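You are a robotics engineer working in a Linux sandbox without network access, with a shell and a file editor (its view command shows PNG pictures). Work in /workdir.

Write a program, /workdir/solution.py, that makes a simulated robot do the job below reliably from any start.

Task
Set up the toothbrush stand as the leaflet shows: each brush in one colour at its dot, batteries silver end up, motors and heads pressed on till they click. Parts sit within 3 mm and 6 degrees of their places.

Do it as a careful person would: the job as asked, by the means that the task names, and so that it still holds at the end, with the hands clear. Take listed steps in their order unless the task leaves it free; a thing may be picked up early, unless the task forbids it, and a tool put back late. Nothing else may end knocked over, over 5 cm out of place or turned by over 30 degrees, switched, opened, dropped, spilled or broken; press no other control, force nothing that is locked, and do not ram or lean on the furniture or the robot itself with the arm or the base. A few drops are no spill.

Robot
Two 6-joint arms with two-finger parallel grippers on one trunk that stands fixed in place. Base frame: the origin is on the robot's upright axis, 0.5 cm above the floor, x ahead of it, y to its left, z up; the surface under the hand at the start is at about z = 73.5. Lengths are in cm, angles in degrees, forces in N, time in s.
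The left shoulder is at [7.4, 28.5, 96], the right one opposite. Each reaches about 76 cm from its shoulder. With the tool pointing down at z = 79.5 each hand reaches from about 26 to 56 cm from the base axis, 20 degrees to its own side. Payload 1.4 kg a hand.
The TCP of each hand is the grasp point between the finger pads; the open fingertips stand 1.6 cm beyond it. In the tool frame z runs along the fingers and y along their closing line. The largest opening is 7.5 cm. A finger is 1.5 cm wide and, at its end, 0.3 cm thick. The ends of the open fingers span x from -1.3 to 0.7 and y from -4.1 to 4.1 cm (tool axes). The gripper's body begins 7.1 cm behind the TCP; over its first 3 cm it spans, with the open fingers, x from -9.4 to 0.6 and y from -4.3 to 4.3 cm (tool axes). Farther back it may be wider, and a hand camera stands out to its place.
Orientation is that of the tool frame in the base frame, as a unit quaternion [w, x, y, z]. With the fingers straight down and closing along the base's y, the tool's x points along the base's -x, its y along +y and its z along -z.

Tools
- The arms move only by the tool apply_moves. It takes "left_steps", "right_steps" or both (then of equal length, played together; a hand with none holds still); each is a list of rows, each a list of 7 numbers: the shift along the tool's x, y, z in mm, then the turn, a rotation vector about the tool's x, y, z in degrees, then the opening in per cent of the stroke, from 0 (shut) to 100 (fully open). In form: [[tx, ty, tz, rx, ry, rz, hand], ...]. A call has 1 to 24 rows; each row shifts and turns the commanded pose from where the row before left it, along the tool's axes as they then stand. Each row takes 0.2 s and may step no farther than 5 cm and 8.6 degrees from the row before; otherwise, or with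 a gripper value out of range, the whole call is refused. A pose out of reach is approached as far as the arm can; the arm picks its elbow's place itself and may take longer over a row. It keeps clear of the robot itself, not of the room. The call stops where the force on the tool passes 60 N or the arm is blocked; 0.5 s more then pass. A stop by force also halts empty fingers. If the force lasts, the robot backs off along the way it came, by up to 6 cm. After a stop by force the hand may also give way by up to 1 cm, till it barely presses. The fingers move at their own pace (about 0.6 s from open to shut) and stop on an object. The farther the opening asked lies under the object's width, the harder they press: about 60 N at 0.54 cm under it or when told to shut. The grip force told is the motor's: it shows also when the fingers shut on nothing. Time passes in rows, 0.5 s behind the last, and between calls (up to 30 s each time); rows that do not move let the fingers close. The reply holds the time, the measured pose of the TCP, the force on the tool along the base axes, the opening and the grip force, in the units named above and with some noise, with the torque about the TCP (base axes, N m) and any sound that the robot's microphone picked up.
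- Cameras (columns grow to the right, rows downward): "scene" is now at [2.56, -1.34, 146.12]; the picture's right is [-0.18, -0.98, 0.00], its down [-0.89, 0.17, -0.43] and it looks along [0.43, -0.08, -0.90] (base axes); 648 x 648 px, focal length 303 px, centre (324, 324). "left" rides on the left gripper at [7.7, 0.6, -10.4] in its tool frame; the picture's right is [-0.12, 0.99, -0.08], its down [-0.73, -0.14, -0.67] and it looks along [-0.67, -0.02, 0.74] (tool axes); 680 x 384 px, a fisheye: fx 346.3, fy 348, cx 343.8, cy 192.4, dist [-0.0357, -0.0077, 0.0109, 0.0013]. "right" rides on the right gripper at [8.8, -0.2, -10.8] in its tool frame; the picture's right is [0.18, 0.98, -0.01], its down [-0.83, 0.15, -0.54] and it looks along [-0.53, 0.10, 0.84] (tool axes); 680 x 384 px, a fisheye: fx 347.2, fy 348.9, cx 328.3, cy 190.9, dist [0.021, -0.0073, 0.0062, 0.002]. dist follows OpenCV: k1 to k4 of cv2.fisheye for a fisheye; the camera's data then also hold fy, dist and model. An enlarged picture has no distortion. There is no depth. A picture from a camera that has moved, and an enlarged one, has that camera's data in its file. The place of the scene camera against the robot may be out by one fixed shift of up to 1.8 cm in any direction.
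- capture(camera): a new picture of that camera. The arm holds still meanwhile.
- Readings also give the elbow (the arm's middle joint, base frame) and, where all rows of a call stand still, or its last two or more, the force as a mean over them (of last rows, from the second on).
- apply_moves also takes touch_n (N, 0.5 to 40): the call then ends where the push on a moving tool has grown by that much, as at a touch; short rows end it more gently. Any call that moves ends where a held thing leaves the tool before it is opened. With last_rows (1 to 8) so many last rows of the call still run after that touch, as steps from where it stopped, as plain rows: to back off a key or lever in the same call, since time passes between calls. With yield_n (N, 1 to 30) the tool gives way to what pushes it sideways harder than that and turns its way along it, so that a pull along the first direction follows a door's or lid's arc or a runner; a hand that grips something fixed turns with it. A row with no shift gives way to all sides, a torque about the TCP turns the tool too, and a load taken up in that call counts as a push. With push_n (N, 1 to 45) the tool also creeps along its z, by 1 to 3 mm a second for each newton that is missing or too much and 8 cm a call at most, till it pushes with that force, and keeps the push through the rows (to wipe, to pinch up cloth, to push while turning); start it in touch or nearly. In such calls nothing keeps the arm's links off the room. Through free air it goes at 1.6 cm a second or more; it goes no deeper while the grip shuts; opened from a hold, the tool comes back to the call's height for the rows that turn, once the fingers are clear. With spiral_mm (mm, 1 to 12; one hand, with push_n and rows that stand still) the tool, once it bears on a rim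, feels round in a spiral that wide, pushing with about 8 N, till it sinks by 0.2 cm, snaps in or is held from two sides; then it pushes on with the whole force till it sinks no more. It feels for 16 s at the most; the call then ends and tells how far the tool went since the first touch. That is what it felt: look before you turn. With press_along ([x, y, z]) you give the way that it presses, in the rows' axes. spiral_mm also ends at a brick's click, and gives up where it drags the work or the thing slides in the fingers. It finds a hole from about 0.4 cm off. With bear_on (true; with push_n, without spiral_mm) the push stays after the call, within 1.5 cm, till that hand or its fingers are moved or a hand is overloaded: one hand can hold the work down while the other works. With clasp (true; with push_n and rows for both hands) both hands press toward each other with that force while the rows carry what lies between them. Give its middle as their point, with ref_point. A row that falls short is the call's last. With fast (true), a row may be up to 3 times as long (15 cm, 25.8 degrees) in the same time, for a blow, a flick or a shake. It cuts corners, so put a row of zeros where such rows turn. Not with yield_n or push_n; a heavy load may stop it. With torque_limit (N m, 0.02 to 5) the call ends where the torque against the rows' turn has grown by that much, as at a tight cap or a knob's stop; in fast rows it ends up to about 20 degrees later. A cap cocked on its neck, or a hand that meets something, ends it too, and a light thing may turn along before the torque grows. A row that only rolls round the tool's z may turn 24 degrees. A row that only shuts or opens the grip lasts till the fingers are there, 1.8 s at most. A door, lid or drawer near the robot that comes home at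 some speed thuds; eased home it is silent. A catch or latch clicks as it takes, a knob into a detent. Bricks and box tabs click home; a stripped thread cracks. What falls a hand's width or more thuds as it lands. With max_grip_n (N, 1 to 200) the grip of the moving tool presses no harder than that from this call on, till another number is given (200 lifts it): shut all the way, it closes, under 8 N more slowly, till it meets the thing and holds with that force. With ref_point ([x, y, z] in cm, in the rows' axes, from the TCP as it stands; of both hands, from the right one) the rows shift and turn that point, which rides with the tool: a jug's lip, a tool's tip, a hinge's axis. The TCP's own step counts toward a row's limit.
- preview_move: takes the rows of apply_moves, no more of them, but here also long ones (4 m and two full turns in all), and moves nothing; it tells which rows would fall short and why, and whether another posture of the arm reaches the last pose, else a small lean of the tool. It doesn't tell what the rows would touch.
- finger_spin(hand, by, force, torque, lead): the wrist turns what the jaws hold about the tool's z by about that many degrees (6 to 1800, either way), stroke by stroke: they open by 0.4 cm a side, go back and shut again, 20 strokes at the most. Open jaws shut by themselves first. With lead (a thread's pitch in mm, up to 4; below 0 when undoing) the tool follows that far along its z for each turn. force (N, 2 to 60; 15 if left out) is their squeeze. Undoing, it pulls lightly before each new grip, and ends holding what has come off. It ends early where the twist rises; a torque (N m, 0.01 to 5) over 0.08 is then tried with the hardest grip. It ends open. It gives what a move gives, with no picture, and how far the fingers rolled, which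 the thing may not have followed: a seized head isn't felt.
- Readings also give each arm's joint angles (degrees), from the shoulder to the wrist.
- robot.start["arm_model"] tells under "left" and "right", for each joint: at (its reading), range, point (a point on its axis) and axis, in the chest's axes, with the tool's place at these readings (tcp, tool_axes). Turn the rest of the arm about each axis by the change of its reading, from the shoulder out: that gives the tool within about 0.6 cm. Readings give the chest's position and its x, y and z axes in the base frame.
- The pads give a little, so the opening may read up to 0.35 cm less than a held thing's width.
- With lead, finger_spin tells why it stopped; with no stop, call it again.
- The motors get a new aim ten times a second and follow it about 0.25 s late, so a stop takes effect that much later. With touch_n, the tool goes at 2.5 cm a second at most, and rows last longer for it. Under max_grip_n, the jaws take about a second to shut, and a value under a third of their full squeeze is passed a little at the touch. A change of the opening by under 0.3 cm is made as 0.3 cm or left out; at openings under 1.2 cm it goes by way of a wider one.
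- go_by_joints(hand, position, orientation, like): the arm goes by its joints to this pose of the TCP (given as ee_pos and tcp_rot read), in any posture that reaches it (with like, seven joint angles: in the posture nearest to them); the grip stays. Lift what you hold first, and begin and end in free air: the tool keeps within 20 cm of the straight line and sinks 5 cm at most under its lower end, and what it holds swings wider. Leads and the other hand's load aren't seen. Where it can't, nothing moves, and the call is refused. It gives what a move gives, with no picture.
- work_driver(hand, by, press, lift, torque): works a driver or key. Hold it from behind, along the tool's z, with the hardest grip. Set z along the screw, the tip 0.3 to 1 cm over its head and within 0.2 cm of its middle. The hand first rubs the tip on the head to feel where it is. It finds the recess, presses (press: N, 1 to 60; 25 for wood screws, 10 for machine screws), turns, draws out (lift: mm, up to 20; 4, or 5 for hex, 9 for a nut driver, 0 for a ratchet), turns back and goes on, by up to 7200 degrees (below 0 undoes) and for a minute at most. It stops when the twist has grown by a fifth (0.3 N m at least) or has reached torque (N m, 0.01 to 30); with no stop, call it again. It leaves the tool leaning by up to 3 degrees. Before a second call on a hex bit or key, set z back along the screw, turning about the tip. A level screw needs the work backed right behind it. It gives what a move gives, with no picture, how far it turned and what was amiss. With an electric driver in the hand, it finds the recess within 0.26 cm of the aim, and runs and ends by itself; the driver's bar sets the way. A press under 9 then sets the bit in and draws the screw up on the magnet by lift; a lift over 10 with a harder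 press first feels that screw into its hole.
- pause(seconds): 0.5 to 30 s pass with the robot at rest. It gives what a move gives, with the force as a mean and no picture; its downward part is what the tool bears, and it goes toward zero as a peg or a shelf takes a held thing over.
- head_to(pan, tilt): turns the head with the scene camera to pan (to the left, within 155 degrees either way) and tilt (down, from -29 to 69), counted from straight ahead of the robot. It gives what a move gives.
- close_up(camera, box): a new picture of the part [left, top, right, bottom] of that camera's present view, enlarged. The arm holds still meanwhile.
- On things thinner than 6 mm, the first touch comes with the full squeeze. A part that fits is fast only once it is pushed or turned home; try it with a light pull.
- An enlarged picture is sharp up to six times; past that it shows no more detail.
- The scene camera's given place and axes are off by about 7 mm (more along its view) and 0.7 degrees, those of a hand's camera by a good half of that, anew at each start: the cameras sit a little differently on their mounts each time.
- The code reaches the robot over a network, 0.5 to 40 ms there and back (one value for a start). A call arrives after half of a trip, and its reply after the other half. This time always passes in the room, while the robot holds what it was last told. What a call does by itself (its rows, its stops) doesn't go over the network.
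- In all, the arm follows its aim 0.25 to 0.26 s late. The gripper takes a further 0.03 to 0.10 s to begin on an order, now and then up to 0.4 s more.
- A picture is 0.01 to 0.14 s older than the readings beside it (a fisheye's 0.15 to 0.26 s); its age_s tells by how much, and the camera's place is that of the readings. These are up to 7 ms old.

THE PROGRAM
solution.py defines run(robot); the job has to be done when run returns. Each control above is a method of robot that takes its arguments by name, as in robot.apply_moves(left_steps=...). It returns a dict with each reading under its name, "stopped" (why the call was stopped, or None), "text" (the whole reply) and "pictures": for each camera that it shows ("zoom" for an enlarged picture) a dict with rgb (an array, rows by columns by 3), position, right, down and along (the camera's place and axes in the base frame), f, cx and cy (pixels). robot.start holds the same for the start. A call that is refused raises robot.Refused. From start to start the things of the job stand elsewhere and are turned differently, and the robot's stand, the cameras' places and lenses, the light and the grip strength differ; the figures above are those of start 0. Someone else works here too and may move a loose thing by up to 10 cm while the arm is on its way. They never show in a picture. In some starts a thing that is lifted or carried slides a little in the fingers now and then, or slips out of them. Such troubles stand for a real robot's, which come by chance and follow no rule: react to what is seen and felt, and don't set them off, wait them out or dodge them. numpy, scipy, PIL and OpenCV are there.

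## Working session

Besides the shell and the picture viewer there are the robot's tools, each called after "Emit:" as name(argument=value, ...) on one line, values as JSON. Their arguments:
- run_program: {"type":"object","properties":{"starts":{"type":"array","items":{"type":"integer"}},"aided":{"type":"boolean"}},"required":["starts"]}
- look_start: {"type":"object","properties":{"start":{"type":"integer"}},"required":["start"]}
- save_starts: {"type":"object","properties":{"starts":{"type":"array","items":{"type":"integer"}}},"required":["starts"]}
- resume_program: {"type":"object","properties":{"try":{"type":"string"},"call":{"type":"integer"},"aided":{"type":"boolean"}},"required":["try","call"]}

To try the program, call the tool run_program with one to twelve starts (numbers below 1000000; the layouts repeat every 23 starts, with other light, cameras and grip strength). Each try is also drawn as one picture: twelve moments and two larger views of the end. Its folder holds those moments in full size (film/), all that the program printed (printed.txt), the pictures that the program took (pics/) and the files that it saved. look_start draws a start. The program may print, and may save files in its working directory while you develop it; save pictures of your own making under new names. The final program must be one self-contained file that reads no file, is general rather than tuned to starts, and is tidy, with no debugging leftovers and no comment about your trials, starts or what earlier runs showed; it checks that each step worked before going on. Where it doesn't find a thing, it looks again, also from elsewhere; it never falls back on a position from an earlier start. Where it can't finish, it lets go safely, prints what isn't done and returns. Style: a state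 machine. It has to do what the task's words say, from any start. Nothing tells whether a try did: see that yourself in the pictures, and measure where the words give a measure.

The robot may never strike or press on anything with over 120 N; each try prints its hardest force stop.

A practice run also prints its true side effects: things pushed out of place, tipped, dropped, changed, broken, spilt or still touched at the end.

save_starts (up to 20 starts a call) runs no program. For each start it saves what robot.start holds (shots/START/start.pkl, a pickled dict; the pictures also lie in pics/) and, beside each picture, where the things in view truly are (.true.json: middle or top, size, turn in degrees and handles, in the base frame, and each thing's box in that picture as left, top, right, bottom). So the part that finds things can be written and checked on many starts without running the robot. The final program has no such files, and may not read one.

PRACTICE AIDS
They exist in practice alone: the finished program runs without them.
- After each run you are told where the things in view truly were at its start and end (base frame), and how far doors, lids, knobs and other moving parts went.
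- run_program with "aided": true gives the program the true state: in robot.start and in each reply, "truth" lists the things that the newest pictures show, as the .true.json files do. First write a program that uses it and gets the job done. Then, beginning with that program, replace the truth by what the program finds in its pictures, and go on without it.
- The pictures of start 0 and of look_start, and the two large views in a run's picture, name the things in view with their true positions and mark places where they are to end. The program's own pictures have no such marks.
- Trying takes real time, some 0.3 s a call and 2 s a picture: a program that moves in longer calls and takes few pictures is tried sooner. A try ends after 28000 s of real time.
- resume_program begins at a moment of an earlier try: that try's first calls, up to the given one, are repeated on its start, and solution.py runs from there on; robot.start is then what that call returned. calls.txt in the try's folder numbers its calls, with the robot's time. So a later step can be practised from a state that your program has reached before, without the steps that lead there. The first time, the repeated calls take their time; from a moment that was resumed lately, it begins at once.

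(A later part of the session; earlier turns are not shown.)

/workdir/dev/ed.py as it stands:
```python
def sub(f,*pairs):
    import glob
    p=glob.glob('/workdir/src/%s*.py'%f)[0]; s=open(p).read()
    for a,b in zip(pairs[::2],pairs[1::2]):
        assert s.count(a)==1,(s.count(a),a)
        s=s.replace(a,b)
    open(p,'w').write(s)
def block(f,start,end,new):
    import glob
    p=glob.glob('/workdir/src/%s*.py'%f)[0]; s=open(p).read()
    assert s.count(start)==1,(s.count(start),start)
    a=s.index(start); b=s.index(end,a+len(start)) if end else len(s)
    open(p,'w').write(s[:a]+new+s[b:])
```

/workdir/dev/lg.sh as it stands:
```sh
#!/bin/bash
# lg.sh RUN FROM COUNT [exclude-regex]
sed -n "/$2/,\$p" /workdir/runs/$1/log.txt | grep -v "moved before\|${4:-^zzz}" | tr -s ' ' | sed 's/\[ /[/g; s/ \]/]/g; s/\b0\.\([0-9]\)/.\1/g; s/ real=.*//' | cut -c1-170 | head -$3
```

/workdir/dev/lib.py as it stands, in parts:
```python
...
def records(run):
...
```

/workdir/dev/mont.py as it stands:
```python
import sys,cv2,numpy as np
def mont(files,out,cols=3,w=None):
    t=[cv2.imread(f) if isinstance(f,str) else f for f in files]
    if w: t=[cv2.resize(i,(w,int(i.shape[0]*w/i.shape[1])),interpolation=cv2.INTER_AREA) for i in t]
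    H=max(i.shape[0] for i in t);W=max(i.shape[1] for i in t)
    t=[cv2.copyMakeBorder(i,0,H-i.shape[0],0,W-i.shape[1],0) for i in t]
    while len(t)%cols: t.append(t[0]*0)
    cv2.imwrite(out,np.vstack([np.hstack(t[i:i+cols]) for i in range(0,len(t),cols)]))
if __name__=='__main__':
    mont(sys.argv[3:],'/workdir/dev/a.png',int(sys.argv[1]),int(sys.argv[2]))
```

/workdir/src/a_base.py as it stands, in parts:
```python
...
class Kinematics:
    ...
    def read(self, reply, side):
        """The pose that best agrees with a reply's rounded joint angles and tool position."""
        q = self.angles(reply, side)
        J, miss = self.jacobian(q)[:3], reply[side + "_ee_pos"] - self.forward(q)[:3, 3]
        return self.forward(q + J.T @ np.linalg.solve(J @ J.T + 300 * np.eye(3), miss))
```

```bash
cd /workdir && cat src/e_space.py src/h_plan.py
```

```text
# -------------------------------------------------------------- free space

FAR = 3.5       # clearances over this aren't told apart
TALLEST = 12    # no loose part is taller
LEVERS = (35, 35, 28, 20, 16, 9)    # about how far (cm) each joint moves the hand in a radian
# The ways that the side walls may face, since the robot doesn't stand square to the room.
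WALL_WAYS = np.array([heading(side * (90 + skew) * DEG) for side in (1, -1) for skew in (-24, -8, 8, 24)])


def raised(T, height):
    """The tool's pose that much higher. Close to the robot's shelf it also swerves forward, to pass it;
    at first only along the fingers' faces."""
    x, y, z = np.moveaxis(T[..., :3, 3:], -2, 0)
    height, need = np.asarray(height)[..., None], np.maximum(24.5 - x, 0) * (np.abs(y) < 46) * (z < 90)
    along = unit(np.cross(T[..., :3, 1], UP))
    early, late = np.clip(0.7 * height, 0, np.minimum(need, 1.4)), np.clip(height - 2.0, 0, np.maximum(need - 1, 0))
    return shifted(T, height * UP + early * along * along[..., :1] ** 3 + late * heading(0))


class Space:
    """What an arm has to keep clear of: a floor, and boxes and cylinders."""

    def __init__(self, floor, other=None, walls=np.inf):
        self.floor, self.solids, self.walls = floor, [], walls
        self.box(shifted(SHELF[0], -1.2 * UP), np.add(SHELF[1], 2.4))
        self.cylinder(frame(p=[0, 0, 60]), 4, 80)
        for y in (-30, 30):
            self.cylinder(frame(p=[6, y, 89]), 6, 10)
        if other:
            self.arm(other, other.posture)

    def box(self, foot, size):
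        self.add(foot, np.array(size) / 2, False)

    def cylinder(self, foot, radius, height):
        self.add(foot, np.array([radius, radius, height / 2]), True)

    def add(self, foot, half, rounded):
        middle = foot @ frame(p=half * UP)
        self.solids.append((middle, half, rounded, np.abs(middle[:3, :3]) @ half + FAR))

    def part(self, part):
        for low, high, r in part.scale * np.array(part.kind.tiers):
            self.cylinder(part.pose @ frame(p=low * UP), r, high - low)

    def arm(self, arm, q):
        T = arm.kin.forward(q)
        shoulder, elbow, pitch, wrist = arm.kin.chain(q)
        self.box(T @ frame(p=[-4.4, 0, -11]), (12, arm.opening + 9, 14))
        self.box(T @ frame(p=[2, 0, -16]), (20, 8, 8))
        for a, b in ((shoulder, elbow), (elbow, pitch), (pitch, wrist), (wrist, arm.yaw_motor(q))):
            self.cylinder(frame(turn_onto(UP, b - a), a - 4 * unit(b - a)), 5.5, norm(b - a) + 8)

    def distances(self, P, r):
        """How far balls, with centres P and radii r, are from the solids."""
        x, y, z = np.ascontiguousarray(P.T)
        least = np.full(len(P), FAR)
        for middle, half, rounded, reach in self.solids:
            c = middle[:3, 3]
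            i = np.flatnonzero(np.abs(y - c[1]) < reach[1] + r)
            i = i[(np.abs(x[i] - c[0]) < reach[0] + r[i]) & (np.abs(z[i] - c[2]) < reach[2] + r[i])]
            if len(i):
                d = np.abs((P[i] - c) @ middle[:3, :3])
                d = np.c_[np.hypot(d[:, 0], d[:, 1]), d[:, 2]] - half[1:] if rounded else d - half
                away = np.linalg.norm(np.maximum(d, 0), axis=1) + np.minimum(d.max(1), 0)
                least[i] = np.minimum(least[i], away - r[i])
        return least

    def clearances(self, arm, q, opening, load=None):
        """For each posture, the arm's least distance from the solids and walls, and from the floor.
        The farther from the fingertips, the less exactly its place is known."""
        (centres, radii), tool = arm.balls(q, opening, load), arm.kin.forward(q)
        sizes = radii + np.minimum(0.035 * np.linalg.norm(centres - tool[:, None, :3, 3], axis=2), 0.6)
        solids = self.distances(centres.reshape(-1, 3), sizes.ravel()).reshape(sizes.shape).min(1)
        shoulder, elbow = arm.kin.chain(q)[:2]
        camera, upper = (tool @ arm.mount)[:, :3, 3] - shoulder, unit(elbow - shoulder)
        own = np.linalg.norm(camera - np.maximum((camera * upper).sum(1), 0)[:, None] * upper, axis=1) - 7
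        walls = (self.walls - centres[:, radii > 1] @ WALL_WAYS.T - radii[radii > 1, None]).min((1, 2))
        return np.min([solids, own, walls], 0), (centres[..., 2] - radii).min(1) - self.floor

    def hides(self, point, eyes):
        """Whether something stands between a point and each of some eyes."""
        line = (point + np.linspace(0.2, 0.85, 6)[:, None, None] * (eyes - point)).reshape(-1, 3)
        return self.distances(line, np.full(len(line), 0.3)).reshape(6, -1).min(0) < 0

    def clearance(self, arm, q, opening, load=None):
        return np.minimum(*self.clearances(arm, q, opening, load))

    def route(self, arm, goal):
        """Postures that take the arm and its load to the goal: straight up, across, and straight down."""
        load = apply(arm.hold, arm.held.skin()) if arm.held else None
        opening = arm.opening if arm.held else max(arm.gap, arm.opening)
        start, kin, chance = arm.posture, arm.kin, np.random.default_rng(1)

        def clear(q, headroom=0.0):
            solids, floor = self.clearances(arm, q, opening, load)
            return np.minimum(solids, floor - headroom)

        def nearest(T):
            return np.clip(kin.bent(kin.inverse(T)[0], 18 * DEG), kin.low + 2 * DEG, kin.high - 2 * DEG)

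        def column(q):
            qs = np.vstack([q, nearest(raised(kin.forward(q), np.arange(1, 17) * 1.5))])
            room = clear(np.vstack([qs, (qs[1:] + qs[:-1]) / 2]))
            good = np.minimum(room[1:len(qs)], room[len(qs):]) >= min(room[0] - 0.45, 0.5)
            return qs[:1 + int(np.cumprod(good).sum())]

        ends = [column(start), column(goal)]
        # An empty hand crosses above all loose things if it can, since one of them may have been moved.
        far = norm((kin.forward(goal) - arm.pose)[:2, 3]) > 4
        headroom = TALLEST - 1 if far and not arm.held else 0
        tops = np.array([end[-1] for end in ends])
        at_tops = np.maximum(clear(tops) - 0.05, [-FAR, 0.05])

        def spare(q):
            """The room beyond what is needed; close to the ends, no more is needed than there is."""
            near = (at_tops + 0.1 * np.linalg.norm((q[:, None] - tops) * LEVERS, axis=2)).min(1)
            return clear(q, height) - np.clip(near, least, need)

        for need, least, height, extra in ((2, 2, headroom, 20), (2, 2, 0, 60), (2, 0.7, 0, 60), (1, 0.4, 0, 100), (0.4, -FAR, 0, 150)):
            mix = chance.uniform(-0.3, 1.3, (extra, 1)).clip(0, 1)
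            spread = chance.uniform([-14, -14, 0], [14, 14, 24], (extra, 3)) * chance.uniform(0.2, 1, (extra, 1))
            vias = nearest(shifted(kin.forward(start + mix * (goal - start)), spread))
            vias[::5, 1:5] = np.radians([-5, 90, 65, 0])
            path = cheapest_path(*ends, vias, spare)
            if path is not None:
                if least < 2 or at_tops.min() < 1: log('tight route', need, least, at_tops, [len(end) for end in ends])  #DBG
                return path
        return None


def cheapest_path(first, last, vias, room):
    """Postures from the foot of one free chain of postures to the foot of another, by any vias, keeping room >= 0."""
    nodes = np.vstack([first, last, vias])
    spots, index = nodes * LEVERS, np.arange(len(nodes))
    runs = spots - spots[:, None]
    cost = np.linalg.norm(runs, axis=2) + 1e-6
    chain = np.r_[np.zeros(len(first)), np.ones(len(last)), 2 + np.arange(len(vias))]
    known = (np.abs(index[:, None] - index) == 1) & (chain[:, None] == chain)
    free = room(nodes) >= 0
    graph = np.where(known, 0.7 * cost, (cost + 2) * (free[:, None] & free))
    for _ in range(150):
        before = dijkstra(graph, indices=0, return_predecessors=True)[1]
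        if before[len(first)] < 0:
            break
        path = [len(first)]
        while path[0]:
            path.insert(0, before[path[0]])
        for a, b in zip(path, path[1:]):
            share = np.linspace(0, 1, 3 + int(cost[a, b]))[:, None]
            rooms = np.zeros(1) if known[a, b] else room(nodes[a] + share * (nodes[b] - nodes[a]))
            if rooms.min() < -0.05:
                worst = (spots[a] + share[rooms.argmin()] * runs[a, b] - spots)[:, None]
                along = np.clip((worst * runs).sum(2) / cost ** 2, 0, 1)[..., None]
                graph[(np.linalg.norm(worst - along * runs, axis=2) < 0.5 - 1.5 * rooms.min()) & ~known] = 0
                break
            known[a, b] = True
        else:
            return nodes[path[1:]]
    return None


# ---------------------------------------------------------------- planning

PINCHES = ((-0.4, 0.3, 0), (-0.3, 0.7, 0.15), (-0.1, 1.1, 0.5), (0, 1.35, 2))   # tool x and z of a grip point, its cost
HOVER = 5.0
REGRASP_COST = 3.5
LONGEST_LEVER = 12.0    # with a longer one the wrist is too soft to press, and the part is taken anew


class World:
    """All that is known to be on the table."""

    def __init__(self, stand):
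        self.stand, self.stand_lost, self.leaflet, self.holder = stand, False, [], []
        self.parts = [Part(kind, colour) for colour, kinds in KINDS_OF.items() for kind in kinds
                      for _ in range(3 if kind is BATTERY else 1)]
        self.marks = []     # points where the table has been seen to bear something
        self.walls = np.zeros(len(WALL_WAYS))
        self.daring = 0     # how much of the margin to the walls and the leaflet is given up, to get at a part

    def widen(self, centres, radii):
        """Notes that some balls lie clear of the walls."""
        self.walls = np.maximum(self.walls, (centres @ WALL_WAYS.T + np.reshape(radii, (-1, 1))).max(0))

    @property
    def table(self):
        return self.stand.pose[2, 3]

    def standing(self, but=None):
        """The parts whose places are known, and that no hand holds."""
        return [p for p in self.parts if p.state not in ("missing", "held") and p is not but]

    def column(self, socket):
        """The parts that have been put on one socket, from the bottom up."""
        return sorted((p for p in self.parts if p.socket == socket and p.state in ("placed", "home")),
                      key=lambda p: p.kind.seat)

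    def sockets_for(self, part):
        if part.kind is BATTERY:
            return [i for i in range(3) if [p.kind for p in self.column(i)] == [HANDLE]]
        if part.colour not in COLOURS:
            return [3 if part.kind is BEAKER else 4]
        socket = self.stand.colours.index(part.colour)
        below = [p for p in self.column(socket) if p.state == "home"]
        return [socket] if len(below) == (HANDLE, BATTERY, MOTOR, HEAD).index(part.kind) else []

    def home(self, part, socket):
        """The part's pose once it is home."""
        foot = self.stand.point([RINGS[socket][0], ROW_Y, part.kind.seat])
        for below in self.column(socket):
            if below.kind is not BATTERY and below is not part:
                foot = below.point((part.kind.seat - below.kind.seat) * UP)
        return frame(self.stand.pose[:3, :3], foot)

    def off_home(self, part):
        """How far a part is shifted and turned from home, leaving out any spin that doesn't show."""
        home = self.home(part, part.socket)
        tilt = turn_onto(home[:3, 2], part.axis)
        spin, period = bearing(home[:3, :3].T @ tilt.T @ part.pose[:3, 0]), part.kind.period * DEG
        return np.r_[(part.pose - home)[:3, 3], rotvec(tilt)[:2], period and (spin + period / 2) % period - period / 2]

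    def doubt_clicks(self):
        """Something has come unclipped, so each brush has to be pressed together again."""
        for top in (p for socket in range(3) for p in self.column(socket)[-1:] if p.kind.tight):
            top.state, top.clicked, top.presses = "placed", False, 1

    def move_stand(self, pose):
        """Takes the stand, with all that is on it, to have been pushed to about that pose."""
        before = self.stand.pose
        self.stand.pose, self.stand_lost = frame(about(2, bearing(pose[:3, 0])), [*pose[:2, 3], self.table]), False
        for part in self.standing():
            if part.state != "loose":
                part.pose = self.stand.pose @ inv(before) @ part.pose

    def refind_stand(self, view):
        """If a view shows the stand, takes it to be there."""
        merit, found = find_stand(view)
        log('refind', merit, found and found.pose[:3, 3])  #DBG
        if merit > 10:
            found.pose[:3, 3], found.scale = view.on_level(view.project(found.pose[:3, 3]), self.table), self.stand.scale
            Fit().loosen(found, leeway([2, 2, 1e-3], [1e-3, 1e-3, 4])).watch([view], [found]).solve(WIDE_STAGES)
            self.move_stand(found.pose)

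    def space(self, other=None, but=None):
        stand, space = self.stand, Space(self.table, other, self.walls + 4 * self.daring)
        space.box(stand.pose, stand.scale * np.array([30, 9.5, PLATE_TOP]))
        for x, _, outer, top in RINGS:
            space.cylinder(frame(p=stand.point([x, ROW_Y, 0])), stand.scale * outer, stand.scale * top)
        for part in self.standing(but):
            space.part(part)
        for spot in self.holder:
            space.cylinder(frame(p=[*spot[:2], self.table]), 4, 2.2)
        for sheet in self.leaflet:
            space.box(sheet.pose @ frame(p=[8, 0, 0]), (16, sheet.scale + 1.5 - self.daring, LEAFLET_SLANT * sheet.scale + 1))
        return space

    def spots(self, part):
        """Places on the table with room to set the part down, spread over the middle."""
        grid = np.array(list(itertools.product(range(24, 62, 2), range(-42, 43, 2))), float)
        inside = (np.c_[grid, np.ones(len(grid))] @ ConvexHull(self.marks).equations.T).max(1) < -1
        points = np.c_[grid, np.full(len(grid), self.table + 1)]
        room = self.space(but=part).distances(points, np.full(len(grid), 7.0)) + 7
        for spot in self.holder:
            room = np.minimum(room, np.linalg.norm(grid - spot[:2], axis=1) - 9)
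        chosen = []
        for i in np.argsort(np.abs(grid[:, 1]) / 12 - room):
            if inside[i] and room[i] > 3 + part.kind.radius and all(norm(grid[i] - c) > 7 for c in chosen):
                chosen.append(grid[i])
        return [np.r_[c, self.table] for c in chosen[:20]]


@dataclass
class Grasps:
    """Ways to hold a part. Those of one group are the same hold, since the part looks the same from them."""
    tool: np.ndarray    # the tool's poses in the part's axes
    pinch: np.ndarray   # the grip points in the tool's axes
    width: np.ndarray
    cost: np.ndarray
    group: np.ndarray

    @classmethod
    def every(cls, part, grips):
        kind, rows, groups = part.kind, [], {}
        for (height, width, cost, spins), (x, z, price), angle in itertools.product(grips, PINCHES, range(-135, 136, 5)):
            if width < 1 and (z < 1 or abs(angle) > 45):    # on a shaft the fingertips have to stay above the shoulder
                continue
            if z > 1.2 and (part.upright or kind.radius > 1):   # the very tips are for thin parts that lie flat
                continue
            centre = part.scale * np.array([0, -0.35 if kind is HEAD and spins == (0, 180) else 0, height])
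            spins = np.array(spins or range(0, 360, 10))
            for spin, tool in zip(spins, frame(leaning(spins * DEG, angle * DEG), centre) @ frame(p=[-x, 0, -z])):
                group = groups.setdefault((height, z, angle, spin % kind.period if kind.period else 0), len(groups))
                rows.append((tool, (x, 0, z), part.scale * width, cost + price + abs(angle - 8) / 30, group))
        return cls(*map(np.array, zip(*rows)))

    @classmethod
    def like(cls, part, hold, pinch, width):
        turns = frame(about(2, np.arange(0, 360, part.kind.period or 5) * DEG))
        n = len(turns)
        return cls(turns @ inv(hold), np.tile(pinch, (n, 1)), np.full(n, width), np.zeros(n), np.zeros(n, int))

    def rate(self, arm, space, pose, lift, fine=False):
        """What it costs an arm to hold the part at a pose, and to rise from there, for each grasp."""
        T = pose @ self.tool
        q, room = arm.kin.inverse(T)
        high, room_above = arm.kin.inverse(raised(T, lift))
        room = np.minimum(room, room_above + 2 * DEG)
        ok = np.flatnonzero((room > 3 * DEG) & (np.abs(T[:, 2, 1]) < 0.4) & (np.abs(q[:, 0]) < 125 * DEG) & (T[:, 2, 2] < 0.1))
        elbow = q[:, 2].copy()
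        if fine:
            elbow[ok] = arm.joints_for(shifted(T[ok], 1.5 * UP))[:, 2]
        costs, stretch = np.full(len(T), np.inf), (34 if fine else 24) * DEG / np.maximum(elbow - arm.kin.bend, 4 * DEG)
        for width in np.unique(self.width[ok]):
            i = ok[self.width[ok] == width]
            solids, floor = space.clearances(arm, q[i], min(width + 1.0, FULL_OPENING))
            if fine:
                solids = np.minimum(solids, space.clearances(arm, q[i], width - 0.2)[0])
            near = T[i, 0, 3] < 42      # to the robot's shelf and the other hand
            if near.any():
                solids[near] = np.minimum(solids[near], space.clearances(arm, high[i[near]], min(width + 2.0, FULL_OPENING))[0])
            cost = (0.5 / np.maximum(solids, 0.05) + 0.12 / np.maximum(floor, 0.02) + (7 * DEG / room[i]) ** 2
                    + 0.6 * q[i, 4] ** 2 + 0.08 * q[i, 5] ** 2 + stretch[i] ** 3
                    + 2.5 * space.hides(apply(pose, 2.5 * UP), (T[i] @ arm.mount)[:, :3, 3]))
            costs[i] = np.where((solids > 0.1) & (floor > 0.08), cost, np.inf)
        return costs

    def best(self, costs):
        """For each grasp the least cost in its group."""
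        least = np.full(self.group.max() + 1, np.inf)
        np.minimum.at(least, self.group, costs)
        return least[self.group]


@dataclass
class Transfer:
    """One arm takes a part and sets it down: at its place on the stand if socket is given, else on the table."""
    cost: float
    part: Part
    arm: Arm
    grasp: np.ndarray       # the tool in the part's axes, when it takes the part
    pinch: np.ndarray
    width: float
    goal: np.ndarray        # the part's pose when it is set down
    socket: object
    skew: float             # how far the fingers swing a lying part round as they shut
    pecks: int = 0          # how often it has met the rim
    unsure: object = None   # the level direction in which its place was seen least well

    @property
    def start(self):
        """The tool's pose when it takes the part."""
        return self.part.swung(self.skew) @ self.grasp

    @property
    def span(self):
        """The least opening that fits around the part then."""
        return (self.width + 2.5 * abs(math.sin(self.skew))) / math.cos(self.skew)


class Planner:
    """Finds the cheapest next leg for one part. If a hand holds the part, last is the leg that is under way."""

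    def __init__(self, world, part, arms, last):
        self.world, self.part, self.skew = world, part, 0.0
        self.spaces = {arm: world.space(but=part) for arm in arms}
        for arm, space in self.spaces.items():
            space.arm(arm.other, arm.other.rest)
        self.first = self.every = Grasps.every(part, part.state == "placed" and part.kind.pressing or part.kind.grips)
        if part.state == "held":
            self.first = Grasps.like(part, last.arm.hold, last.pinch, last.width)
            self.takes = {last.arm: self.first.cost}
        else:
            for self.skew in np.radians((0,) if part.upright else (0, 20, -20, 35, -35)):
                self.takes = {arm: self.rate(self.first, arm, part.swung(self.skew), HOVER, part.state == "placed")
                              + self.first.cost for arm in arms}
                if np.isfinite(list(self.takes.values())).any():
                    break
            if last:
                turned = np.linalg.norm((part.pose @ self.first.tool - last.arm.pose)[:, :3, :3], axis=(1, 2))
                self.takes[last.arm] -= 0.8 * np.exp(-(turned / 0.3) ** 2)

    def rate(self, grasps, arm, pose, lift, fine=False):
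        costs = grasps.rate(arm, self.spaces[arm], pose, lift, fine)
        if fine and self.part.kind.tight:
            costs += 12 * np.minimum(wrist_lever(arm, pose @ grasps.tool, pose[:3, 3]) / LONGEST_LEVER, 1) ** 6
        for failed in self.part.failures:
            for weight, sizes in ((2, [0.7, 0.7, 0.7, 12]), (1, [9, 9, 9, 2.5])):     # turned alike, or at the same spot
                costs += weight * np.exp(-np.linalg.norm((pose @ grasps.tool - failed) / sizes, axis=(1, 2)) ** 2)
        return costs

    def transfer(self, cost, arm, i, goal, socket):
        first, part = self.first, self.part
        return Transfer(cost, part, arm, first.tool[i], first.pinch[i], first.width[i], goal, socket, self.skew)

    def legs(self, pose, socket, lift, then=0.0):
        """For each arm that can, its best way to set the part down at a pose, if what follows costs that much."""
        first, found = self.first, []
        for arm, take in self.takes.items():
            if np.isfinite(take.min() + then):
                put = self.rate(first, arm, pose, lift, socket is not None)
                costs = take + first.best(put) + then
                i = costs.argmin()
                j = np.where(first.group == first.group[i], put, np.inf).argmin()
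                found.append(self.transfer(costs[i], arm, i, pose @ first.tool[j] @ inv(first.tool[i]), socket))
        return [leg for leg in found if np.isfinite(leg.cost)]

    def rests(self, may_lie):
        """Poses in which the part can be left on the table, the upright ones first."""
        part, spots, period = self.part, self.world.spots(self.part), self.part.kind.period or 1
        poses = [frame(about(2, a * DEG), spot) for spot in spots for a in range(0, period, 45)]
        flat = lying(part, part.scale * part.kind.radius * UP, 0)
        if part.state == "loose" and not part.upright and part.kind.period:     # it stays on the face that it lies on
            flat = shifted(part.pose, part.scale * part.kind.radius * UP - part.point(part.kind.patch * UP))
        return poses + [frame(about(2, a * DEG), spot) @ flat for spot in spots * may_lie for a in range(0, 360, 30)]

    def amend(self):
        """The best hold on a part that is at its place, to turn it right or press it on."""
        part = self.part
        return cheapest(self.transfer(take.min(), arm, take.argmin(), part.pose, part.socket) for arm, take in self.takes.items())

    def homeward(self):
        """The leg that takes the part home or, if that is cheaper, to where it can be taken anew."""
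        world, part, every = self.world, self.part, self.every
        homes = {s: shifted(world.home(part, s), part.scale * part.kind.drop * UP) for s in world.sockets_for(part)}
        lift = part.kind.entry - part.kind.drop + 2.5
        found = [leg for socket, pose in homes.items() for leg in self.legs(pose, socket, lift)]
        detour = REGRASP_COST / min(part.kind.radius, 1)    # slim parts tip over more easily
        least = min(take.min() for take in self.takes.values())
        if homes and min([leg.cost for leg in found] + [np.inf]) > least + detour + 2:
            onward = {arm: every.cost + every.best(np.min([self.rate(every, arm, pose, lift, True) for pose in homes.values()], 0))
                      for arm in self.spaces}     # what it costs to get the part home from each hold
            for pose in self.rests(not part.upright) if np.isfinite(list(onward.values())).any() else ():
                rates = {arm: self.rate(every, arm, pose, HOVER) for arm in onward}
                then = detour + min((rates[arm] + onward[arm]).min() for arm in onward)
                onward = {arm: np.minimum(onward[arm], every.cost + every.best(rates[arm]) + then) for arm in onward}
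                if least + then < min([leg.cost for leg in found] + [np.inf]):
                    found += self.legs(pose, None, HOVER, then)
        return cheapest(found)

    def aside(self, shun=None):
        """The leg that leaves the part on the table, well away from the point to be shunned; upright if it can."""
        for may_lie in (False, True):
            poses = [pose for pose in self.rests(may_lie) if shun is None or norm(pose[:3, 3] - shun) > 16]
            leg = cheapest([leg for pose in poses for leg in self.legs(pose, None, HOVER)])
            if leg:
                return leg
        return None


def wrist_lever(arm, T, point):
    """The lever about the wrist of an upright force at a point, with the tool at T."""
    return np.linalg.norm((arm.kin.chain(arm.kin.inverse(T)[0])[2] - point)[..., :2], axis=-1)


def cheapest(legs):
    return min((leg for leg in legs if np.isfinite(leg.cost)), key=lambda leg: leg.cost, default=None)
```

```bash
cd /workdir && cat dev/p16.py dev/t42.py; dev/lg.sh runs/029_start51 '^\[.*\] leg blue motor' 40 | cut -c1-170 | head -50
```

```text
import sys; sys.path.insert(0,'/workdir/dev')
from ed import *
block('d_','''        def there():
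''','''    def grip(''','''        def short():
            return abs(apply(self.pose, point)[2] - target[2])

        for _ in range(4):
            if short() < within:
                break
            turn, shoulder = np.clip(self.landing(point, target)[0], -6 * DEG, 6 * DEG), np.eye(6)[1]
            lead = max(self.lead(turn)[1], self.strain[1], key=lambda ahead: ahead * turn)
            start, before = self.joints, short()
            rest = start + np.where(shoulder, lead, self.lag.mean(0))
            self.slack = np.where(shoulder, np.sign(turn), self.slack)
            self.play([rest + s * turn * shoulder for s in np.linspace(0, 1, 2 + int(abs(turn) / (0.5 * DEG)))], 1)
            log('dipped', apply(self.pose, point) - target, self.strain[1] / DEG, (self.joints - start)[1:4] / DEG)  #DBG
            if abs(self.joints[1] - start[1]) > 0.25 * DEG and abs(short() - before) < 0.05:
                break   # the point bears on something, and the wrist gives way
        return short() < within

''')
sub('k_','''            free = arm.dip(arm.hold[:3, 3], self.mouth() - 0.7 * UP, 0.25)
''','''            free = arm.dip(arm.hold[:3, 3], self.mouth() - min(0.7, kind.entry - kind.tight + 0.15) * UP, 0.25)
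''')
exec(open('/workdir/dev/lib.py').read())
run=glob.glob('/workdir/runs/'+sys.argv[1])[0]; a,b=int(sys.argv[3]),int(sys.argv[4])
job=Job(Replay(run)); p=None
for n,aim,q,r in moves(run,job,sys.argv[2]):
    if a<=n<=b: print(n,'q',np.round(q/DEG,1) if n==a else np.round((q-p)/DEG,2),'strain',np.round((aim-q)/DEG,1),r[sys.argv[2]+'_wrist_force'])
    p=qsed: can't read /workdir/runs/runs/029_start51/log.txt: No such file or directory
```

```bash
cd /workdir && cat dev/lg.sh; grep -n 'leg ' runs/029_start51/log.txt | head -12 | cut -c1-150; python3 dev/t42.py 029_start51 right 296 335 | cut -c1-150; python3 dev/t42.py 029_start51 left 296 335 | cut -c1-150
```

```text
#!/bin/bash
# lg.sh RUN FROM COUNT [exclude-regex]
sed -n "/$2/,\$p" /workdir/runs/$1/log.txt | grep -v "moved before\|${4:-^zzz}" | tr -s ' ' | sed 's/\[ /[/g; s/ \]/]/g; s/\b0\.\([0-9]\)/.\1/g; s/ real=.*//' | cut -c1-170 | head -$3
65:[61] leg blue handle left cost 0.98 g 10.00 0.70 skew 0.00 0 [36.44 20.17 76.31]
114:[103] leg red handle left cost 0.29 g 10.00 0.70 skew 0.00 1 [37.46 14.96 76.31]
155:[140] leg green handle left cost 0.36 g 10.00 0.70 skew 0.00 2 [38.48  9.75 76.31]
202:[178] leg battery left cost 1.22 g 15.00 1.10 skew 0.00 0 [36.44 20.17 80.66]
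255:[219] leg battery left cost 3.05 g 40.00 1.10 skew 0.00 2 [38.48  9.75 80.66]
307:[255] leg battery left cost 1.90 g 35.00 1.10 skew 0.00 1 [37.46 14.96 80.66]
361:[294] leg blue motor left cost 9.44 g 55.00 1.10 skew 0.00 None [46.   38.   74.82]
388:[337] leg blue motor left cost 10.38 g 55.00 1.10 skew 0.00 None [52.   34.   74.82]
408:[364] leg blue motor left cost 1.92 g 10.00 0.70 skew 0.00 0 [36.44 20.17 82.05]
476:[412] leg red motor left cost 10.21 g -40.00 1.10 skew 0.00 None [44.   30.   74.82]
497:[442] leg red motor left cost 1.76 g 10.00 0.70 skew 0.00 1 [37.46 14.96 82.05]
501:[446] leg red motor left cost 1.00 g 10.00 0.70 skew 0.00 1 [37.46 14.96 82.05]
296 q [ -3.6 -14.2 118.5  76.6 -11.2 -83. ] strain [-0.3 -0.4  0.9  0.3  0.8 -0.6] [2.5, 1.1, 2.0]
297 q [ 28.91  59.98 -59.2   63.82 -25.25  13.74] strain [ 0.3  0.8  1.8 -1.3 -0.8  0.4] [0.3, -2.0, 2.7]
299 q [ 0.39  7.83  1.08 -8.19  0.08 -0.05] strain [ 0.2  0.5  1.8 -1.4  0.5 -1.1] [-1.1, -0.9, 2.6]
300 q [-0.14 -0.02 -0.89 -0.56 -0.04 -0.06] strain [ 0.1 -0.4  1.  -0.2 -0.2 -0.2] [-4.8, -0.8, 0.7]
301 q [-0.08 -0.08 -0.24  0.94 -0.62  0.04] strain [-0.  -0.5  0.6 -0.5 -0.  -0.2] [-5.2, -0.1, 0.0]
302 q [ 0.07  1.42 -0.23 -0.34 -0.02  0.06] strain [-0.2  0.9  0.5  0.2 -0.3 -0.2] [-4.4, -0.1, 3.3]
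304 q [ 0.01 -0.   -0.82  1.31  0.61 -0.05] strain [-0.1 -0.3  0.7 -0.4 -0.2 -0.2] [-5.3, -0.1, 0.9]
305 q [-0.01 -0.06 -0.34  0.29  0.02  0.02] strain [-0.2 -0.4  0.6 -0.2 -0.1 -0.2] [-5.2, -0.5, 1.2]
306 q [-0.07 -0.03 -0.49  0.42  0.05 -0.04] strain [-0.1 -0.4  0.6 -0.2 -0.2 -0.2] [-5.1, -0.1, 1.8]
307 q [-0.03 -0.1  -0.76  0.35 -0.1   0.01] strain [-0.1 -0.3  0.9 -0.1 -0.3 -0.2] [-1.6, 0.1, 0.4]
308 q [ 0.09  0.06 -0.53  0.71  0.05 -0.06] strain [-0.2 -0.4  0.5  0.  -0.3 -0.1] [-5.7, -0.2, 1.6]
309 q [-0.01 -0.12 -0.7   0.32 -0.    0.06] strain [-0.1 -0.3  0.9  0.  -0.3 -0.2] [-3.9, -0.1, 0.6]
310 q [ 0.05 -0.04 -0.46  0.76  0.02  0.03] strain [-0.2 -0.3  0.5  0.1 -0.3 -0.2] [-5.3, -0.7, 1.0]
311 q [ 0.01 -0.04 -0.26  0.42  0.22  0.02] strain [-0.1 -0.4  0.4  0.1 -0.3 -0.2] [-5.2, 0.2, 0.2]
312 q [ 0.01  3.11 -0.6  -0.12 -0.01 -0.06] strain [-0.1  0.9  0.8  0.  -0.3 -0.2] [-3.7, -0.1, 2.1]
313 q [-0.02  0.56 -0.7   0.14  0.01 -0.02] strain [-0.1  0.8  0.8 -0.2 -0.3 -0.2] [-6.2, -0.1, 1.1]
315 q [-0.08 -0.24 -0.75  1.25 -0.05 -0.  ] strain [-0.1 -0.3  1.1 -0.3 -0.3 -0.2] [-3.9, -0.6, 1.0]
316 q [ 0.04 -0.17 -0.5   0.84 -0.43  0.02] strain [-0.1 -0.3  0.6  0.  -0.1 -0.2] [-3.6, 0.2, -0.1]
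317 q [-0.02  0.09 -1.24  0.88 -0.04 -0.  ] strain [-0.1 -0.4  1.3 -0.3 -0.3 -0.3] [-3.1, -0.4, 0.4]
318 q [-0.04 -0.12 -0.62  0.78 -0.   -0.03] strain [-0.1 -0.4  0.9 -0.1 -0.3 -0.3] [-5.4, -0.2, 1.0]
319 q [ 0.01  0.05 -0.29  0.71 -0.02  0.05] strain [-0.1 -0.6  0.5 -0.2 -0.3 -0.3] [-5.2, -0.3, 0.9]
320 q [-0.02  2.76 -0.61 -0.27 -0.11 -0.06] strain [-0.1  1.2  1.  -0.  -0.2 -0.2] [-4.0, -0.1, 3.8]
321 q [-0.04  0.45 -0.8   0.75  0.13  0.07] strain [-0.1  1.5  0.9 -0.8 -0.3 -0.2] [-4.2, 1.0, 4.4]
322 q [ 0.03  0.25 -0.36  0.33 -0.05 -0.03] strain [-0.2  2.   0.4 -0.4 -0.3 -0.3] [-6.2, 0.3, 5.3]
323 q [ 0.07  0.43 -0.74  0.52 -0.05  0.28] strain [-0.2  2.4  0.9 -0.6 -0.2 -0.6] [-4.3, 0.6, 6.5]
325 q [-0.   -0.36 -0.44 -0.14  0.46  0.13] strain [-0.1 -0.2  0.7  0.9 -0.2 -0.3] [-5.2, 0.5, 0.3]
326 q [ 0.08 -0.12 -0.39 -0.05  0.36  0.02] strain [-0.2 -0.3  0.6  1.2 -0.4 -0.2] [-1.4, 0.2, -0.1]
327 q [ 0.   -0.08 -0.64 -0.06 -0.14 -0.06] strain [-0.1 -0.3  0.7  1.2 -0.2 -0.2] [-5.4, -0.7, 0.0]
328 q [-0.05  0.03 -1.03  0.03  0.04 -0.02] strain [-0.  -0.4  1.1  1.1 -0.2 -0.1] [-3.3, -0.2, 0.1]
329 q [-0.06 -0.04 -1.45 -0.02  0.05  0.02] strain [-0.  -0.5  1.6  1.1 -0.3 -0.2] [-5.7, -0.5, 1.6]
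330 q [-0.02 -0.18 -0.93 -0.14 -0.03  0.02] strain [-0.1 -0.4  1.3  1.1 -0.3 -0.3] [-6.8, 0.0, 0.4]
331 q [ 0.03 -0.17 -1.07 -0.12 -0.01 -0.02] strain [-0.1 -0.3  1.3  1.2 -0.2 -0.1] [-7.6, -0.9, 0.7]
332 q [-0.02  0.04 -1.29  0.14 -0.07  0.  ] strain [-0.1 -0.4  1.3  1.1 -0.2 -0.1] [-5.5, -0.2, 0.2]
333 q [ 0.14  2.63 -0.36 -0.18  0.12  0.1 ] strain [-0.2  0.9  0.6  0.  -0.3 -0.3] [-5.9, -0.8, 1.4]
335 q [0. 0. 0. 0. 0. 0.] strain [-0.2  0.9  0.6  0.  -0.3 -0.3] [-6.1, -0.7, 2.5]
```

```bash
cd /workdir && cat dev/lib.py | head -80; cat src/z_dbg.py
```

```text
import pickle,json,glob,sys,time,os
for _f in sorted(glob.glob('/workdir/src/*.py')): exec(compile(open(_f).read(),_f,'exec'))
sys.path.insert(0,'/workdir/dev')
from mont import mont
DBG['file']=sys.stdout
def quiet(): DBG['file']=open('/dev/null','w')
def draw(view,bodies,others=(),z=1,col=(0,255,255),sp=5):
    im=cv2.resize(view.rgb[:,:,::-1],None,fx=z,fy=z,interpolation=cv2.INTER_CUBIC).copy()
    for b in bodies:
        o=Outline(view,b,[x for x in (*bodies,*others) if x is not b],sp)
        for u in view.project(o.P): cv2.circle(im,tuple(int(x) for x in np.round(((u+.5)*z-.5)*16)),12,col,-1,cv2.LINE_AA,4)
    return im
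def records(run):
    out=[]
    with open(run+'/rec.pkl','rb') as f:
        while True:
            try: out.append(pickle.load(f))
            except EOFError: break
    fs=sorted((f for f in glob.glob(run+'/pics/*.png') if not os.path.basename(f).startswith('000_')),key=lambda f:int(os.path.basename(f).split('_')[0]))
    es=[e for e in out[1:] if e['r'] and e['r']['pictures']]
    for e,f in zip(es,fs[len(fs)-len(es):]): e['file']=f
    return out
class End(BaseException): pass
class Replay:
    class Refused(Exception): pass
    def __init__(s,run):
        s.replay=True; s.run=run; s.L=records(run); s.i=0; s.start=s.full(s.L[0])
    def full(s,e):
        r=dict(e['r']); r['pictures']={c:dict(p,rgb=cv2.imread(e.get('file') or '%s/pics/000_%s.png'%(s.run,c))[:,:,::-1].copy()) for c,p in r['pictures'].items()}; return r
    def __getattr__(s,name):
        def call(**k):
            s.i+=1
            if s.i>=len(s.L) or s.L[s.i]['name']!=name: raise End(s.i,name)
            if s.L[s.i]['r'] is None: raise s.Refused()
            return s.full(s.L[s.i])
        return call
def truth(start):
    T={}
    for c in('scene','left','right'):
        for t in json.load(open(f'/workdir/shots/{start if os.path.exists(f"/workdir/shots/{start}") else start%23}/pics/000_{c}.true.json'))['things']:
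            if 'centre' in t: T[t['name']+(str([round(c) for c in t['centre'][:2]]) if t['name']=='battery' else '')]=t
    return T
def shape_ba(items,build,par,names,iters=3,reach=2,prior=None):
    """items: (view, body, others, info); frees each body's pose and the named parameters"""
    for it in range(iters):
        base=build(par); pert=[build({**par,n:par[n]+1e-5}) for n in names]
        H=np.eye(len(names))*4.0; g=np.zeros(len(names)); keep=[]; res=[]
        for v,b,oth,info in items:
            b.shapes=base
            o=Outline(v,b,oth,4.0,1.3)
            if len(o.P)<10: continue
            step=4.0*v.pixel_size(b.point(b.shapes[0].middle))
            off,pw=o.match(1,reach); pk=range(len(off)),(pw**2/(1+(off/(.4*reach))**2)**1.5).argmax(1); off,pw=off[pk],pw[pk]; G=o.gradient(); P0=b.edges(v.eye,step)[0]
            cols=[]
            for s in pert:
                P1=Body(s,b.pose,b.scale).edges(v.eye,step)[0]
                cols.append(((P1-P0)[o.index]*G).sum(1)/1e-5 if P1.shape==P0.shape and np.abs(P1-P0).max()<1e-3 else None)
            if any(c is None for c in cols): continue
            A=np.array(cols).T; J=np.c_[G,np.cross(o.P-b.pose[:3,3],G)]
            w=pw/(1+(off/(0.4*reach))**2)**1.5
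            Hi=np.linalg.inv((J.T*w)@J+info); C=(A.T*w)@J
            H+=(A.T*w)@A-C@Hi@C.T; g+=(A.T*w)@off-C@Hi@((J.T*w)@off)
            keep.append((b,Hi,J,w,off,A)); res.append(off[pw>.3])
        d=np.linalg.solve(H,g)
        for n,x in zip(names,d): par[n]+=x
        for b,Hi,J,w,off,A in keep: b.pose=nudged(b.pose,Hi@((J.T*w)@(off-A@d)))
    sd=np.sqrt(np.diag(np.linalg.inv(H)))
    print(len(keep),'med res %.2f'%np.median(np.abs(np.concatenate(res))),' '.join('%s=%.3f(%.3f)'%(n,par[n],s) for n,s in zip(names,sd)))
    base=build(par)
    for v,b,_,_ in items: b.shapes=base
View.open=None
def true_parts(start):
    out=[]
    for n,t in truth(start).items():
        for k in (HANDLE,BATTERY,MOTOR,HEAD,TUBE,BEAKER):
            if k.name in t['name']:
                c='black' if k is BATTERY else t['name'].split()[0]
                out.append((k,c,np.array(t['centre']),t['yaw'],t['tilt']))
    return out
View.dark=None


import pickle, time, resource
np.set_printoptions(precision=2, suppress=True, linewidth=200)
DBG = dict(n=0, file=None, t0=time.time())


def log(*a):
    if DBG['file'] is None:
        DBG['file'] = open('log.txt', 'w')
    print('[%d]' % DBG['n'], *[('%.2f' % x if isinstance(x, float) else x) for x in a], file=DBG['file'], flush=True)


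class Recorder:
    def __init__(s, robot):
        s.r, s.start, s.Refused = robot, robot.start, robot.Refused
        s.f = None if getattr(robot, '__dict__', {}).get('replay') else open('rec.pkl', 'wb')
        DBG['rec'] = s
        s.rec('start', {}, robot.start)

    def rec(s, name, k, r):
        if s.f:
            d = None if r is None else dict(r, pictures={c: {a: b for a, b in p.items() if a != 'rgb'} for c, p in r['pictures'].items()})
            pickle.dump(dict(n=DBG['n'], name=name, k=k, r=d), s.f); s.f.flush()

    def __getattr__(s, name):
        def call(**k):
            DBG['n'] += 1
            try: r = getattr(s.r, name)(**k)
            except s.Refused as e:
                log('REFUSED', name, str(e)[:200]); s.rec(name, k, None); raise
            s.rec(name, k, r)
            extra = [l for l in r['text'].split('\n') if l and not l.startswith(('left_', 'right_', 'time_s', 'chest', 'head pan')) and 'joints allow' not in l and 'stops so far' not in l]
            if name not in ('capture', 'close_up') and (extra or r['stopped']): log('REPLY', r['stopped'], extra)
            return r
        return call


class JobPickler(pickle.Pickler):
    def persistent_id(s, o):
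        if isinstance(o, Recorder): return 'robot'
        if s.light and isinstance(o, np.ndarray) and o.dtype == np.uint8: return o.shape
        if isinstance(o, Kind): return o.name.upper()
        if isinstance(o, type) and globals().get(o.__name__) is o and o.__name__ not in ('Rotation', 'ConvexHull'): return o.__name__

    def reducer_override(s, o):
        if isinstance(o, View):
            d = dict(o.__dict__, levels={}, glimpses={}, drawn=None, paints=None, open=None, dark=None)
            return (object.__new__, (type(o),), d)
        if type(o).__name__ in globals() and globals()[type(o).__name__] is type(o):
            return (object.__new__, (type(o),), dict(o.__dict__))
        return NotImplemented


class JobUnpickler(pickle.Unpickler):
    def persistent_load(s, k):
        return np.zeros(k, np.uint8) if isinstance(k, tuple) else s.robot if k == 'robot' else globals()[k]


def checkpoint(job, last=False):
    import os
    os.makedirs('ck', exist_ok=True)
    name = 'job.pkl' if last else 'ck/ck_%d.pkl' % DBG['n']
    if last or not os.path.exists(name):
        with open(name, 'wb') as f:
            p = JobPickler(f, 4); p.light = not last; p.dump(job)


def restore(path, robot=None):
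    with open(path, 'rb') as f:
        u = JobUnpickler(f); u.robot = robot
        job = u.load()
    w = job.world
    if w and not isinstance(w.leaflet, list): w.leaflet = [] if w.leaflet is None else [Body([Hull(corners(0.004, 1, LEAFLET_SLANT), "white")], w.leaflet @ frame(about(1, LEAFLET_LEAN)), 45)]
    if w: w.__dict__.setdefault('daring', 0)
    return job


RESUME = None
STOP = None


def show(views, bodies, others):
    for view in views: show1(view, bodies, others)


def show1(view, bodies, others):
    import os
    os.makedirs('ov', exist_ok=True)
    im = view.__dict__.get('drawn')
    if im is None: im = view.rgb[:, :, ::-1].copy()
    for b in bodies:
        o = Outline(view, b, [x for x in (*bodies, *others) if x is not b], 7)
        for u in view.project(o.P): cv2.circle(im, tuple(int(x) for x in np.round(u * 16)), 18, (255, 0, 255) if len(bodies) == 1 else (0, 255, 255), -1, cv2.LINE_AA, 4)
    view.drawn = im
    cv2.imwrite('ov/%d.jpg' % view.__dict__.get('n', DBG['n']), im)


def snap(arm, picture):
    d = norm((arm.reading @ arm.mount)[:3, 3] - picture['position'])
    if d > 0.04: log('moved before picture', d)
    job = DBG.get('job')
    if job and job.world and not job.views:
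        with open('ck/v_%d.pkl' % DBG['n'], 'wb') as f:
            p = JobPickler(f, 4); p.light = True; p.dump(job)


def trace(job):
    DBG['job'] = job
    t = max(a.reply['time_s'] for a in job.arms)
    if job.world and not job.views: checkpoint(job)
    if STOP and STOP(job): raise Halt()


class Halt(BaseException): pass


def debug_run(robot):
    import traceback
    robot = Recorder(robot)
    job = restore(RESUME, robot) if RESUME else Job(robot)
    if RESUME: DBG['n'] = int(RESUME.split('ck_')[1].split('.')[0])
    try: job.run()
    except Halt: log('HALT')
    except Exception: log(traceback.format_exc()); print(traceback.format_exc()[-400:])
```

```bash
cd /workdir && dev/lg.sh 029_start51 '^\[294\] leg' 50
```

```text
[294] leg blue motor left cost 9.44 g 55.00 1.10 skew .00 None [46. 38. 74.82]
[294] == APPROACH blue motor t=452
[298] loose blue motor .86 .95 [.02 .16 .11 .04 .12 .55]
[298] == GRASP blue motor t=465
[301] poise 2 [3, 4] [.11 .04] .92 fold 54.45
[302] dipped [.45 .12 .15] .76
[303] loose blue motor .85 1.00 [.08 -.1 .08 -.1 -.28 -.25]
[303] grasp miss [.22 -.36 .15] gap 4.50
[311] poise 7 [3, 4] [.17 .04] 1.85 fold 49.76
[312] dipped [.59 .1 .25] .87
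[313] dipped [.7 .08 .07] .92
[314] loose blue motor .87 1.00 [0. .07 .07 .06 .16 -.01]
[314] grasp miss [.54 -.26 .36] gap 4.50
[319] poise 5 [3, 4] [.12 0.] 1.90 fold 45.29
[320] dipped [.68 .07 .39] 1.22
[321] dipped [.71 .02 .44] 1.41
[322] dipped [.69 .05 .44] 2.01
[323] dipped [.75 .14 .45] 2.48
[324] loose blue motor .85 .98 [.02 -.08 -.02 .05 .13 .03]
[324] grasp miss [.2 -.53 .7] gap 4.50
[332] poise 7 [3, 4] [3.53 .27] 1.75 fold 35.33
[333] dipped [3.82 .35 .24] .93
[334] loose blue motor .89 .97 [-.14 .16 .1 .43 1. -3.44]
[334] grasp miss [3.08 -1.73 1.95] gap 4.50
[334] TROUBLE the fingers don't get around the blue motor
[334] == RECOVER blue motor t=506
[337] == CHOOSE blue motor t=510
[337] leg blue motor left cost 10.38 g 55.00 1.10 skew .00 None [52. 34. 74.82]
[337] == APPROACH blue motor t=510
[339] loose blue motor .86 .95 [-.16 -.43 .04 -.02 -.03 3.54]
[339] == GRASP blue motor t=517
[344] poise 4 [3, 4] [-.08 -.08] .73 fold 56.46
[345] dipped [.13 -.08 .3] 1.46
[346] dipped [.02 -.06 .11] 1.66
[347] loose blue motor .85 1.00 [-.04 .11 0. -.04 -.12 -.05]
[347] grasp miss [.02 .11 .17] gap 4.90
[348] poise 1 [3, 4] [-.06 .03] .20 fold 56.49
[350] closed 2.42 2.50 59.80
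[351] == CARRY blue motor t=532
[355] watch 2 .50 .92 68.00
[357] held blue motor [.97] [.02 .01 .01 .25 .43 -.18]
[357] == SET_DOWN blue motor t=542
[359] set down [1.12 .26 .44 .37 -2.76 .14]
[359] == RELEASE blue motor t=546
[363] == CHECK blue motor t=552
[364] loose blue motor .92 .97 [.48 -.12 .41 .39 -.31 -1.89]
[364] == CHOOSE blue motor t=552
[364] leg blue motor left cost 1.92 g 10.00 .70 skew .00 0 [36.44 20.17 82.05]
[364] == APPROACH blue motor t=552
[368] loose blue motor .82 .93 [-.6 -.24 -.08 -0. .16 2.61]
```

```bash
cd /workdir && sed -n 80,140p dev/lib.py; cat > dev/t72.py <<'E'
exec(open('/workdir/dev/lib.py').read())
run=glob.glob('/workdir/runs/'+sys.argv[1])[0]; a,b=int(sys.argv[3]),int(sys.argv[4]); s=sys.argv[2]
L=records(run)
print(L[0]['r']['arm_model'][s]['range'])
for e in L:
    if a<=e['n']<=b and e['r'] and s+'_joint angles' in e['r']: print(e['n'],e['name'],e['r'][s+'_joint angles'],e['r'][s+'_ee_pos'],e['r'][s+'_elbow'])
E
python3 dev/t72.py 029_start51 left 296 312
```

```text
View.dark=None
_recs={}
def at(run,n):
    """the job at the picture call n, and the view of that call"""
    run=run if run.startswith('/') else glob.glob('/workdir/runs/'+run)[0]
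    if run not in _recs: _recs[run]={e['n']:e for e in records(run)}
    job=restore(run+'/ck/v_%d.pkl'%n); e=_recs[run][n]
    arm=job.arms[e['k']['camera']=='right']
    pic=dict(list(e['r']['pictures'].values())[0],rgb=cv2.imread(e['file'])[:,:,::-1].copy())
    v=HandView(pic,arm); v.n=n
    if job.leg: v.focus=job.leg.part.middle
    return job,v
def show(*a): pass
def tile(ims,cols,w):
    ims=[cv2.resize(i,(w,w*i.shape[0]//i.shape[1]),interpolation=cv2.INTER_AREA) for i in ims]; h=max(i.shape[0] for i in ims)
    ims=[np.pad(i,((0,h-i.shape[0]),(0,0),(0,0))) for i in ims]; ims+=[ims[0]*0]*(-len(ims)%cols)
    cv2.imwrite('/workdir/dev/a.png',np.vstack([np.hstack(ims[i:i+cols]) for i in range(0,len(ims),cols)]))
U=np.repeat([1,DEG],3)
def moves(run,job,side):
    """(n, aim joints, read joints, reply) for each move of an arm"""
    arm=job.arms[side=='right']; aim=arm.aim; out=[]
    for e in records(run):
        if not e['r']: continue
        if e['name']=='go_by_joints' and e['k']['hand']==side:
            w,x,y,z=e['k']['orientation']; aim=frame(Rotation.from_quat([x,y,z,w]).as_matrix(),e['k']['position'])
        elif e['name']=='apply_moves' and side+'_steps' in e['k']:
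            for r in e['k'][side+'_steps']: aim=aim@frame(rot(np.radians(r[3:6])),np.array(r[:3])/10)
        else: continue
        out.append((e['n'],arm.kin.inverse(aim)[0],arm.kin.inverse(read_pose(e['r'],side))[0],e['r']))
    return out
def read_pose(reply, side):
    w, x, y, z = reply[side + "_tcp_rot"]
    return frame(Rotation.from_quat([x, y, z, w]).as_matrix(), reply[side + "_ee_pos"])
def history(run,pat=''):
    last={}
    for e in records(run if run.startswith('/') else glob.glob('/workdir/runs/'+run)[0]):
        for t in (e['r'] or {}).get('truth') or []:
            if 'centre' not in t or pat not in t['name']: continue
            v=np.r_[t['centre'],t['tilt']/20,t['yaw']/20 if t['name'].endswith(('stand','head','tube')) else 0]
            if not any(np.abs(v-o).max()<.15 for o in last.setdefault(t['name'],[])[-(6 if t['name']=='battery' else 1):]):
                last[t['name']].append(v); print(e['n'],t['name'],t['centre'],t['yaw'],t['tilt'],t['foot_top_z'])

def true_at(run,n,name):
    run=run if run.startswith('/') else glob.glob('/workdir/runs/'+run)[0]
    if run not in _recs: _recs[run]={e['n']:e for e in records(run)}
    return [t for t in _recs[run][n]['r']['truth'] if re.search(name,t['name']) and 'centre' in t]
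import re
[[-148.0, 173.0], [-88.0, 118.0], [0.0, 0.0], [2.0, 175.0], [-88.0, 88.0], [2.0, 178.0], [-118.0, 118.0]]
296 go_by_joints [25.2, -3.1, 0.0, 127.4, 18.5, 85.0, -7.3] [37.51, 14.23, 91.71] [6.5, 29.78, 122.41]
297 apply_moves [-3.7, 56.9, 0.0, 68.2, 82.3, 110.3, -21.0] [39.08, 39.44, 83.17] [30.1, 31.6, 110.41]
299 apply_moves [-4.2, 64.9, 0.0, 69.2, 74.2, 110.2, -20.9] [38.83, 39.63, 76.66] [31.8, 31.91, 107.2]
300 apply_moves [-4.0, 64.7, 0.0, 68.5, 73.4, 110.3, -21.0] [39.51, 39.6, 76.66] [31.8, 31.8, 107.3]
301 apply_moves [-3.9, 64.6, 0.0, 68.2, 74.5, 110.9, -21.0] [39.41, 39.71, 77.04] [31.8, 31.8, 107.3]
302 apply_moves [-4.0, 66.3, 0.0, 67.6, 74.4, 110.9, -21.0] [39.15, 39.74, 76.2] [32.1, 31.8, 106.61]
304 apply_moves [-3.9, 66.1, 0.0, 67.1, 75.5, 110.4, -21.0] [39.15, 39.58, 76.57] [32.09, 31.82, 106.71]
305 apply_moves [-3.9, 66.1, 0.0, 66.7, 75.9, 110.3, -21.0] [39.26, 39.58, 76.72] [32.09, 31.82, 106.71]
306 apply_moves [-3.9, 66.1, 0.0, 66.2, 76.2, 110.3, -21.0] [39.4, 39.53, 76.9] [32.09, 31.82, 106.71]
307 apply_moves [-3.9, 66.0, 0.0, 65.3, 76.7, 110.3, -21.0] [39.73, 39.56, 77.16] [32.09, 31.82, 106.71]
308 apply_moves [-4.0, 66.0, 0.0, 65.0, 77.3, 110.3, -21.0] [39.74, 39.6, 77.37] [32.0, 31.81, 106.7]
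309 apply_moves [-4.0, 66.0, 0.0, 64.1, 77.8, 110.3, -21.0] [40.04, 39.62, 77.62] [32.01, 31.82, 106.82]
310 apply_moves [-4.0, 65.9, 0.0, 63.7, 78.4, 110.3, -21.0] [40.04, 39.65, 77.9] [32.01, 31.82, 106.82]
311 apply_moves [-4.0, 65.8, 0.0, 63.5, 78.8, 110.1, -21.0] [40.04, 39.6, 78.04] [32.01, 31.82, 106.82]
312 apply_moves [-4.1, 69.0, 0.0, 62.8, 78.7, 110.1, -21.0] [39.36, 39.56, 76.34] [32.6, 31.89, 105.5]
```

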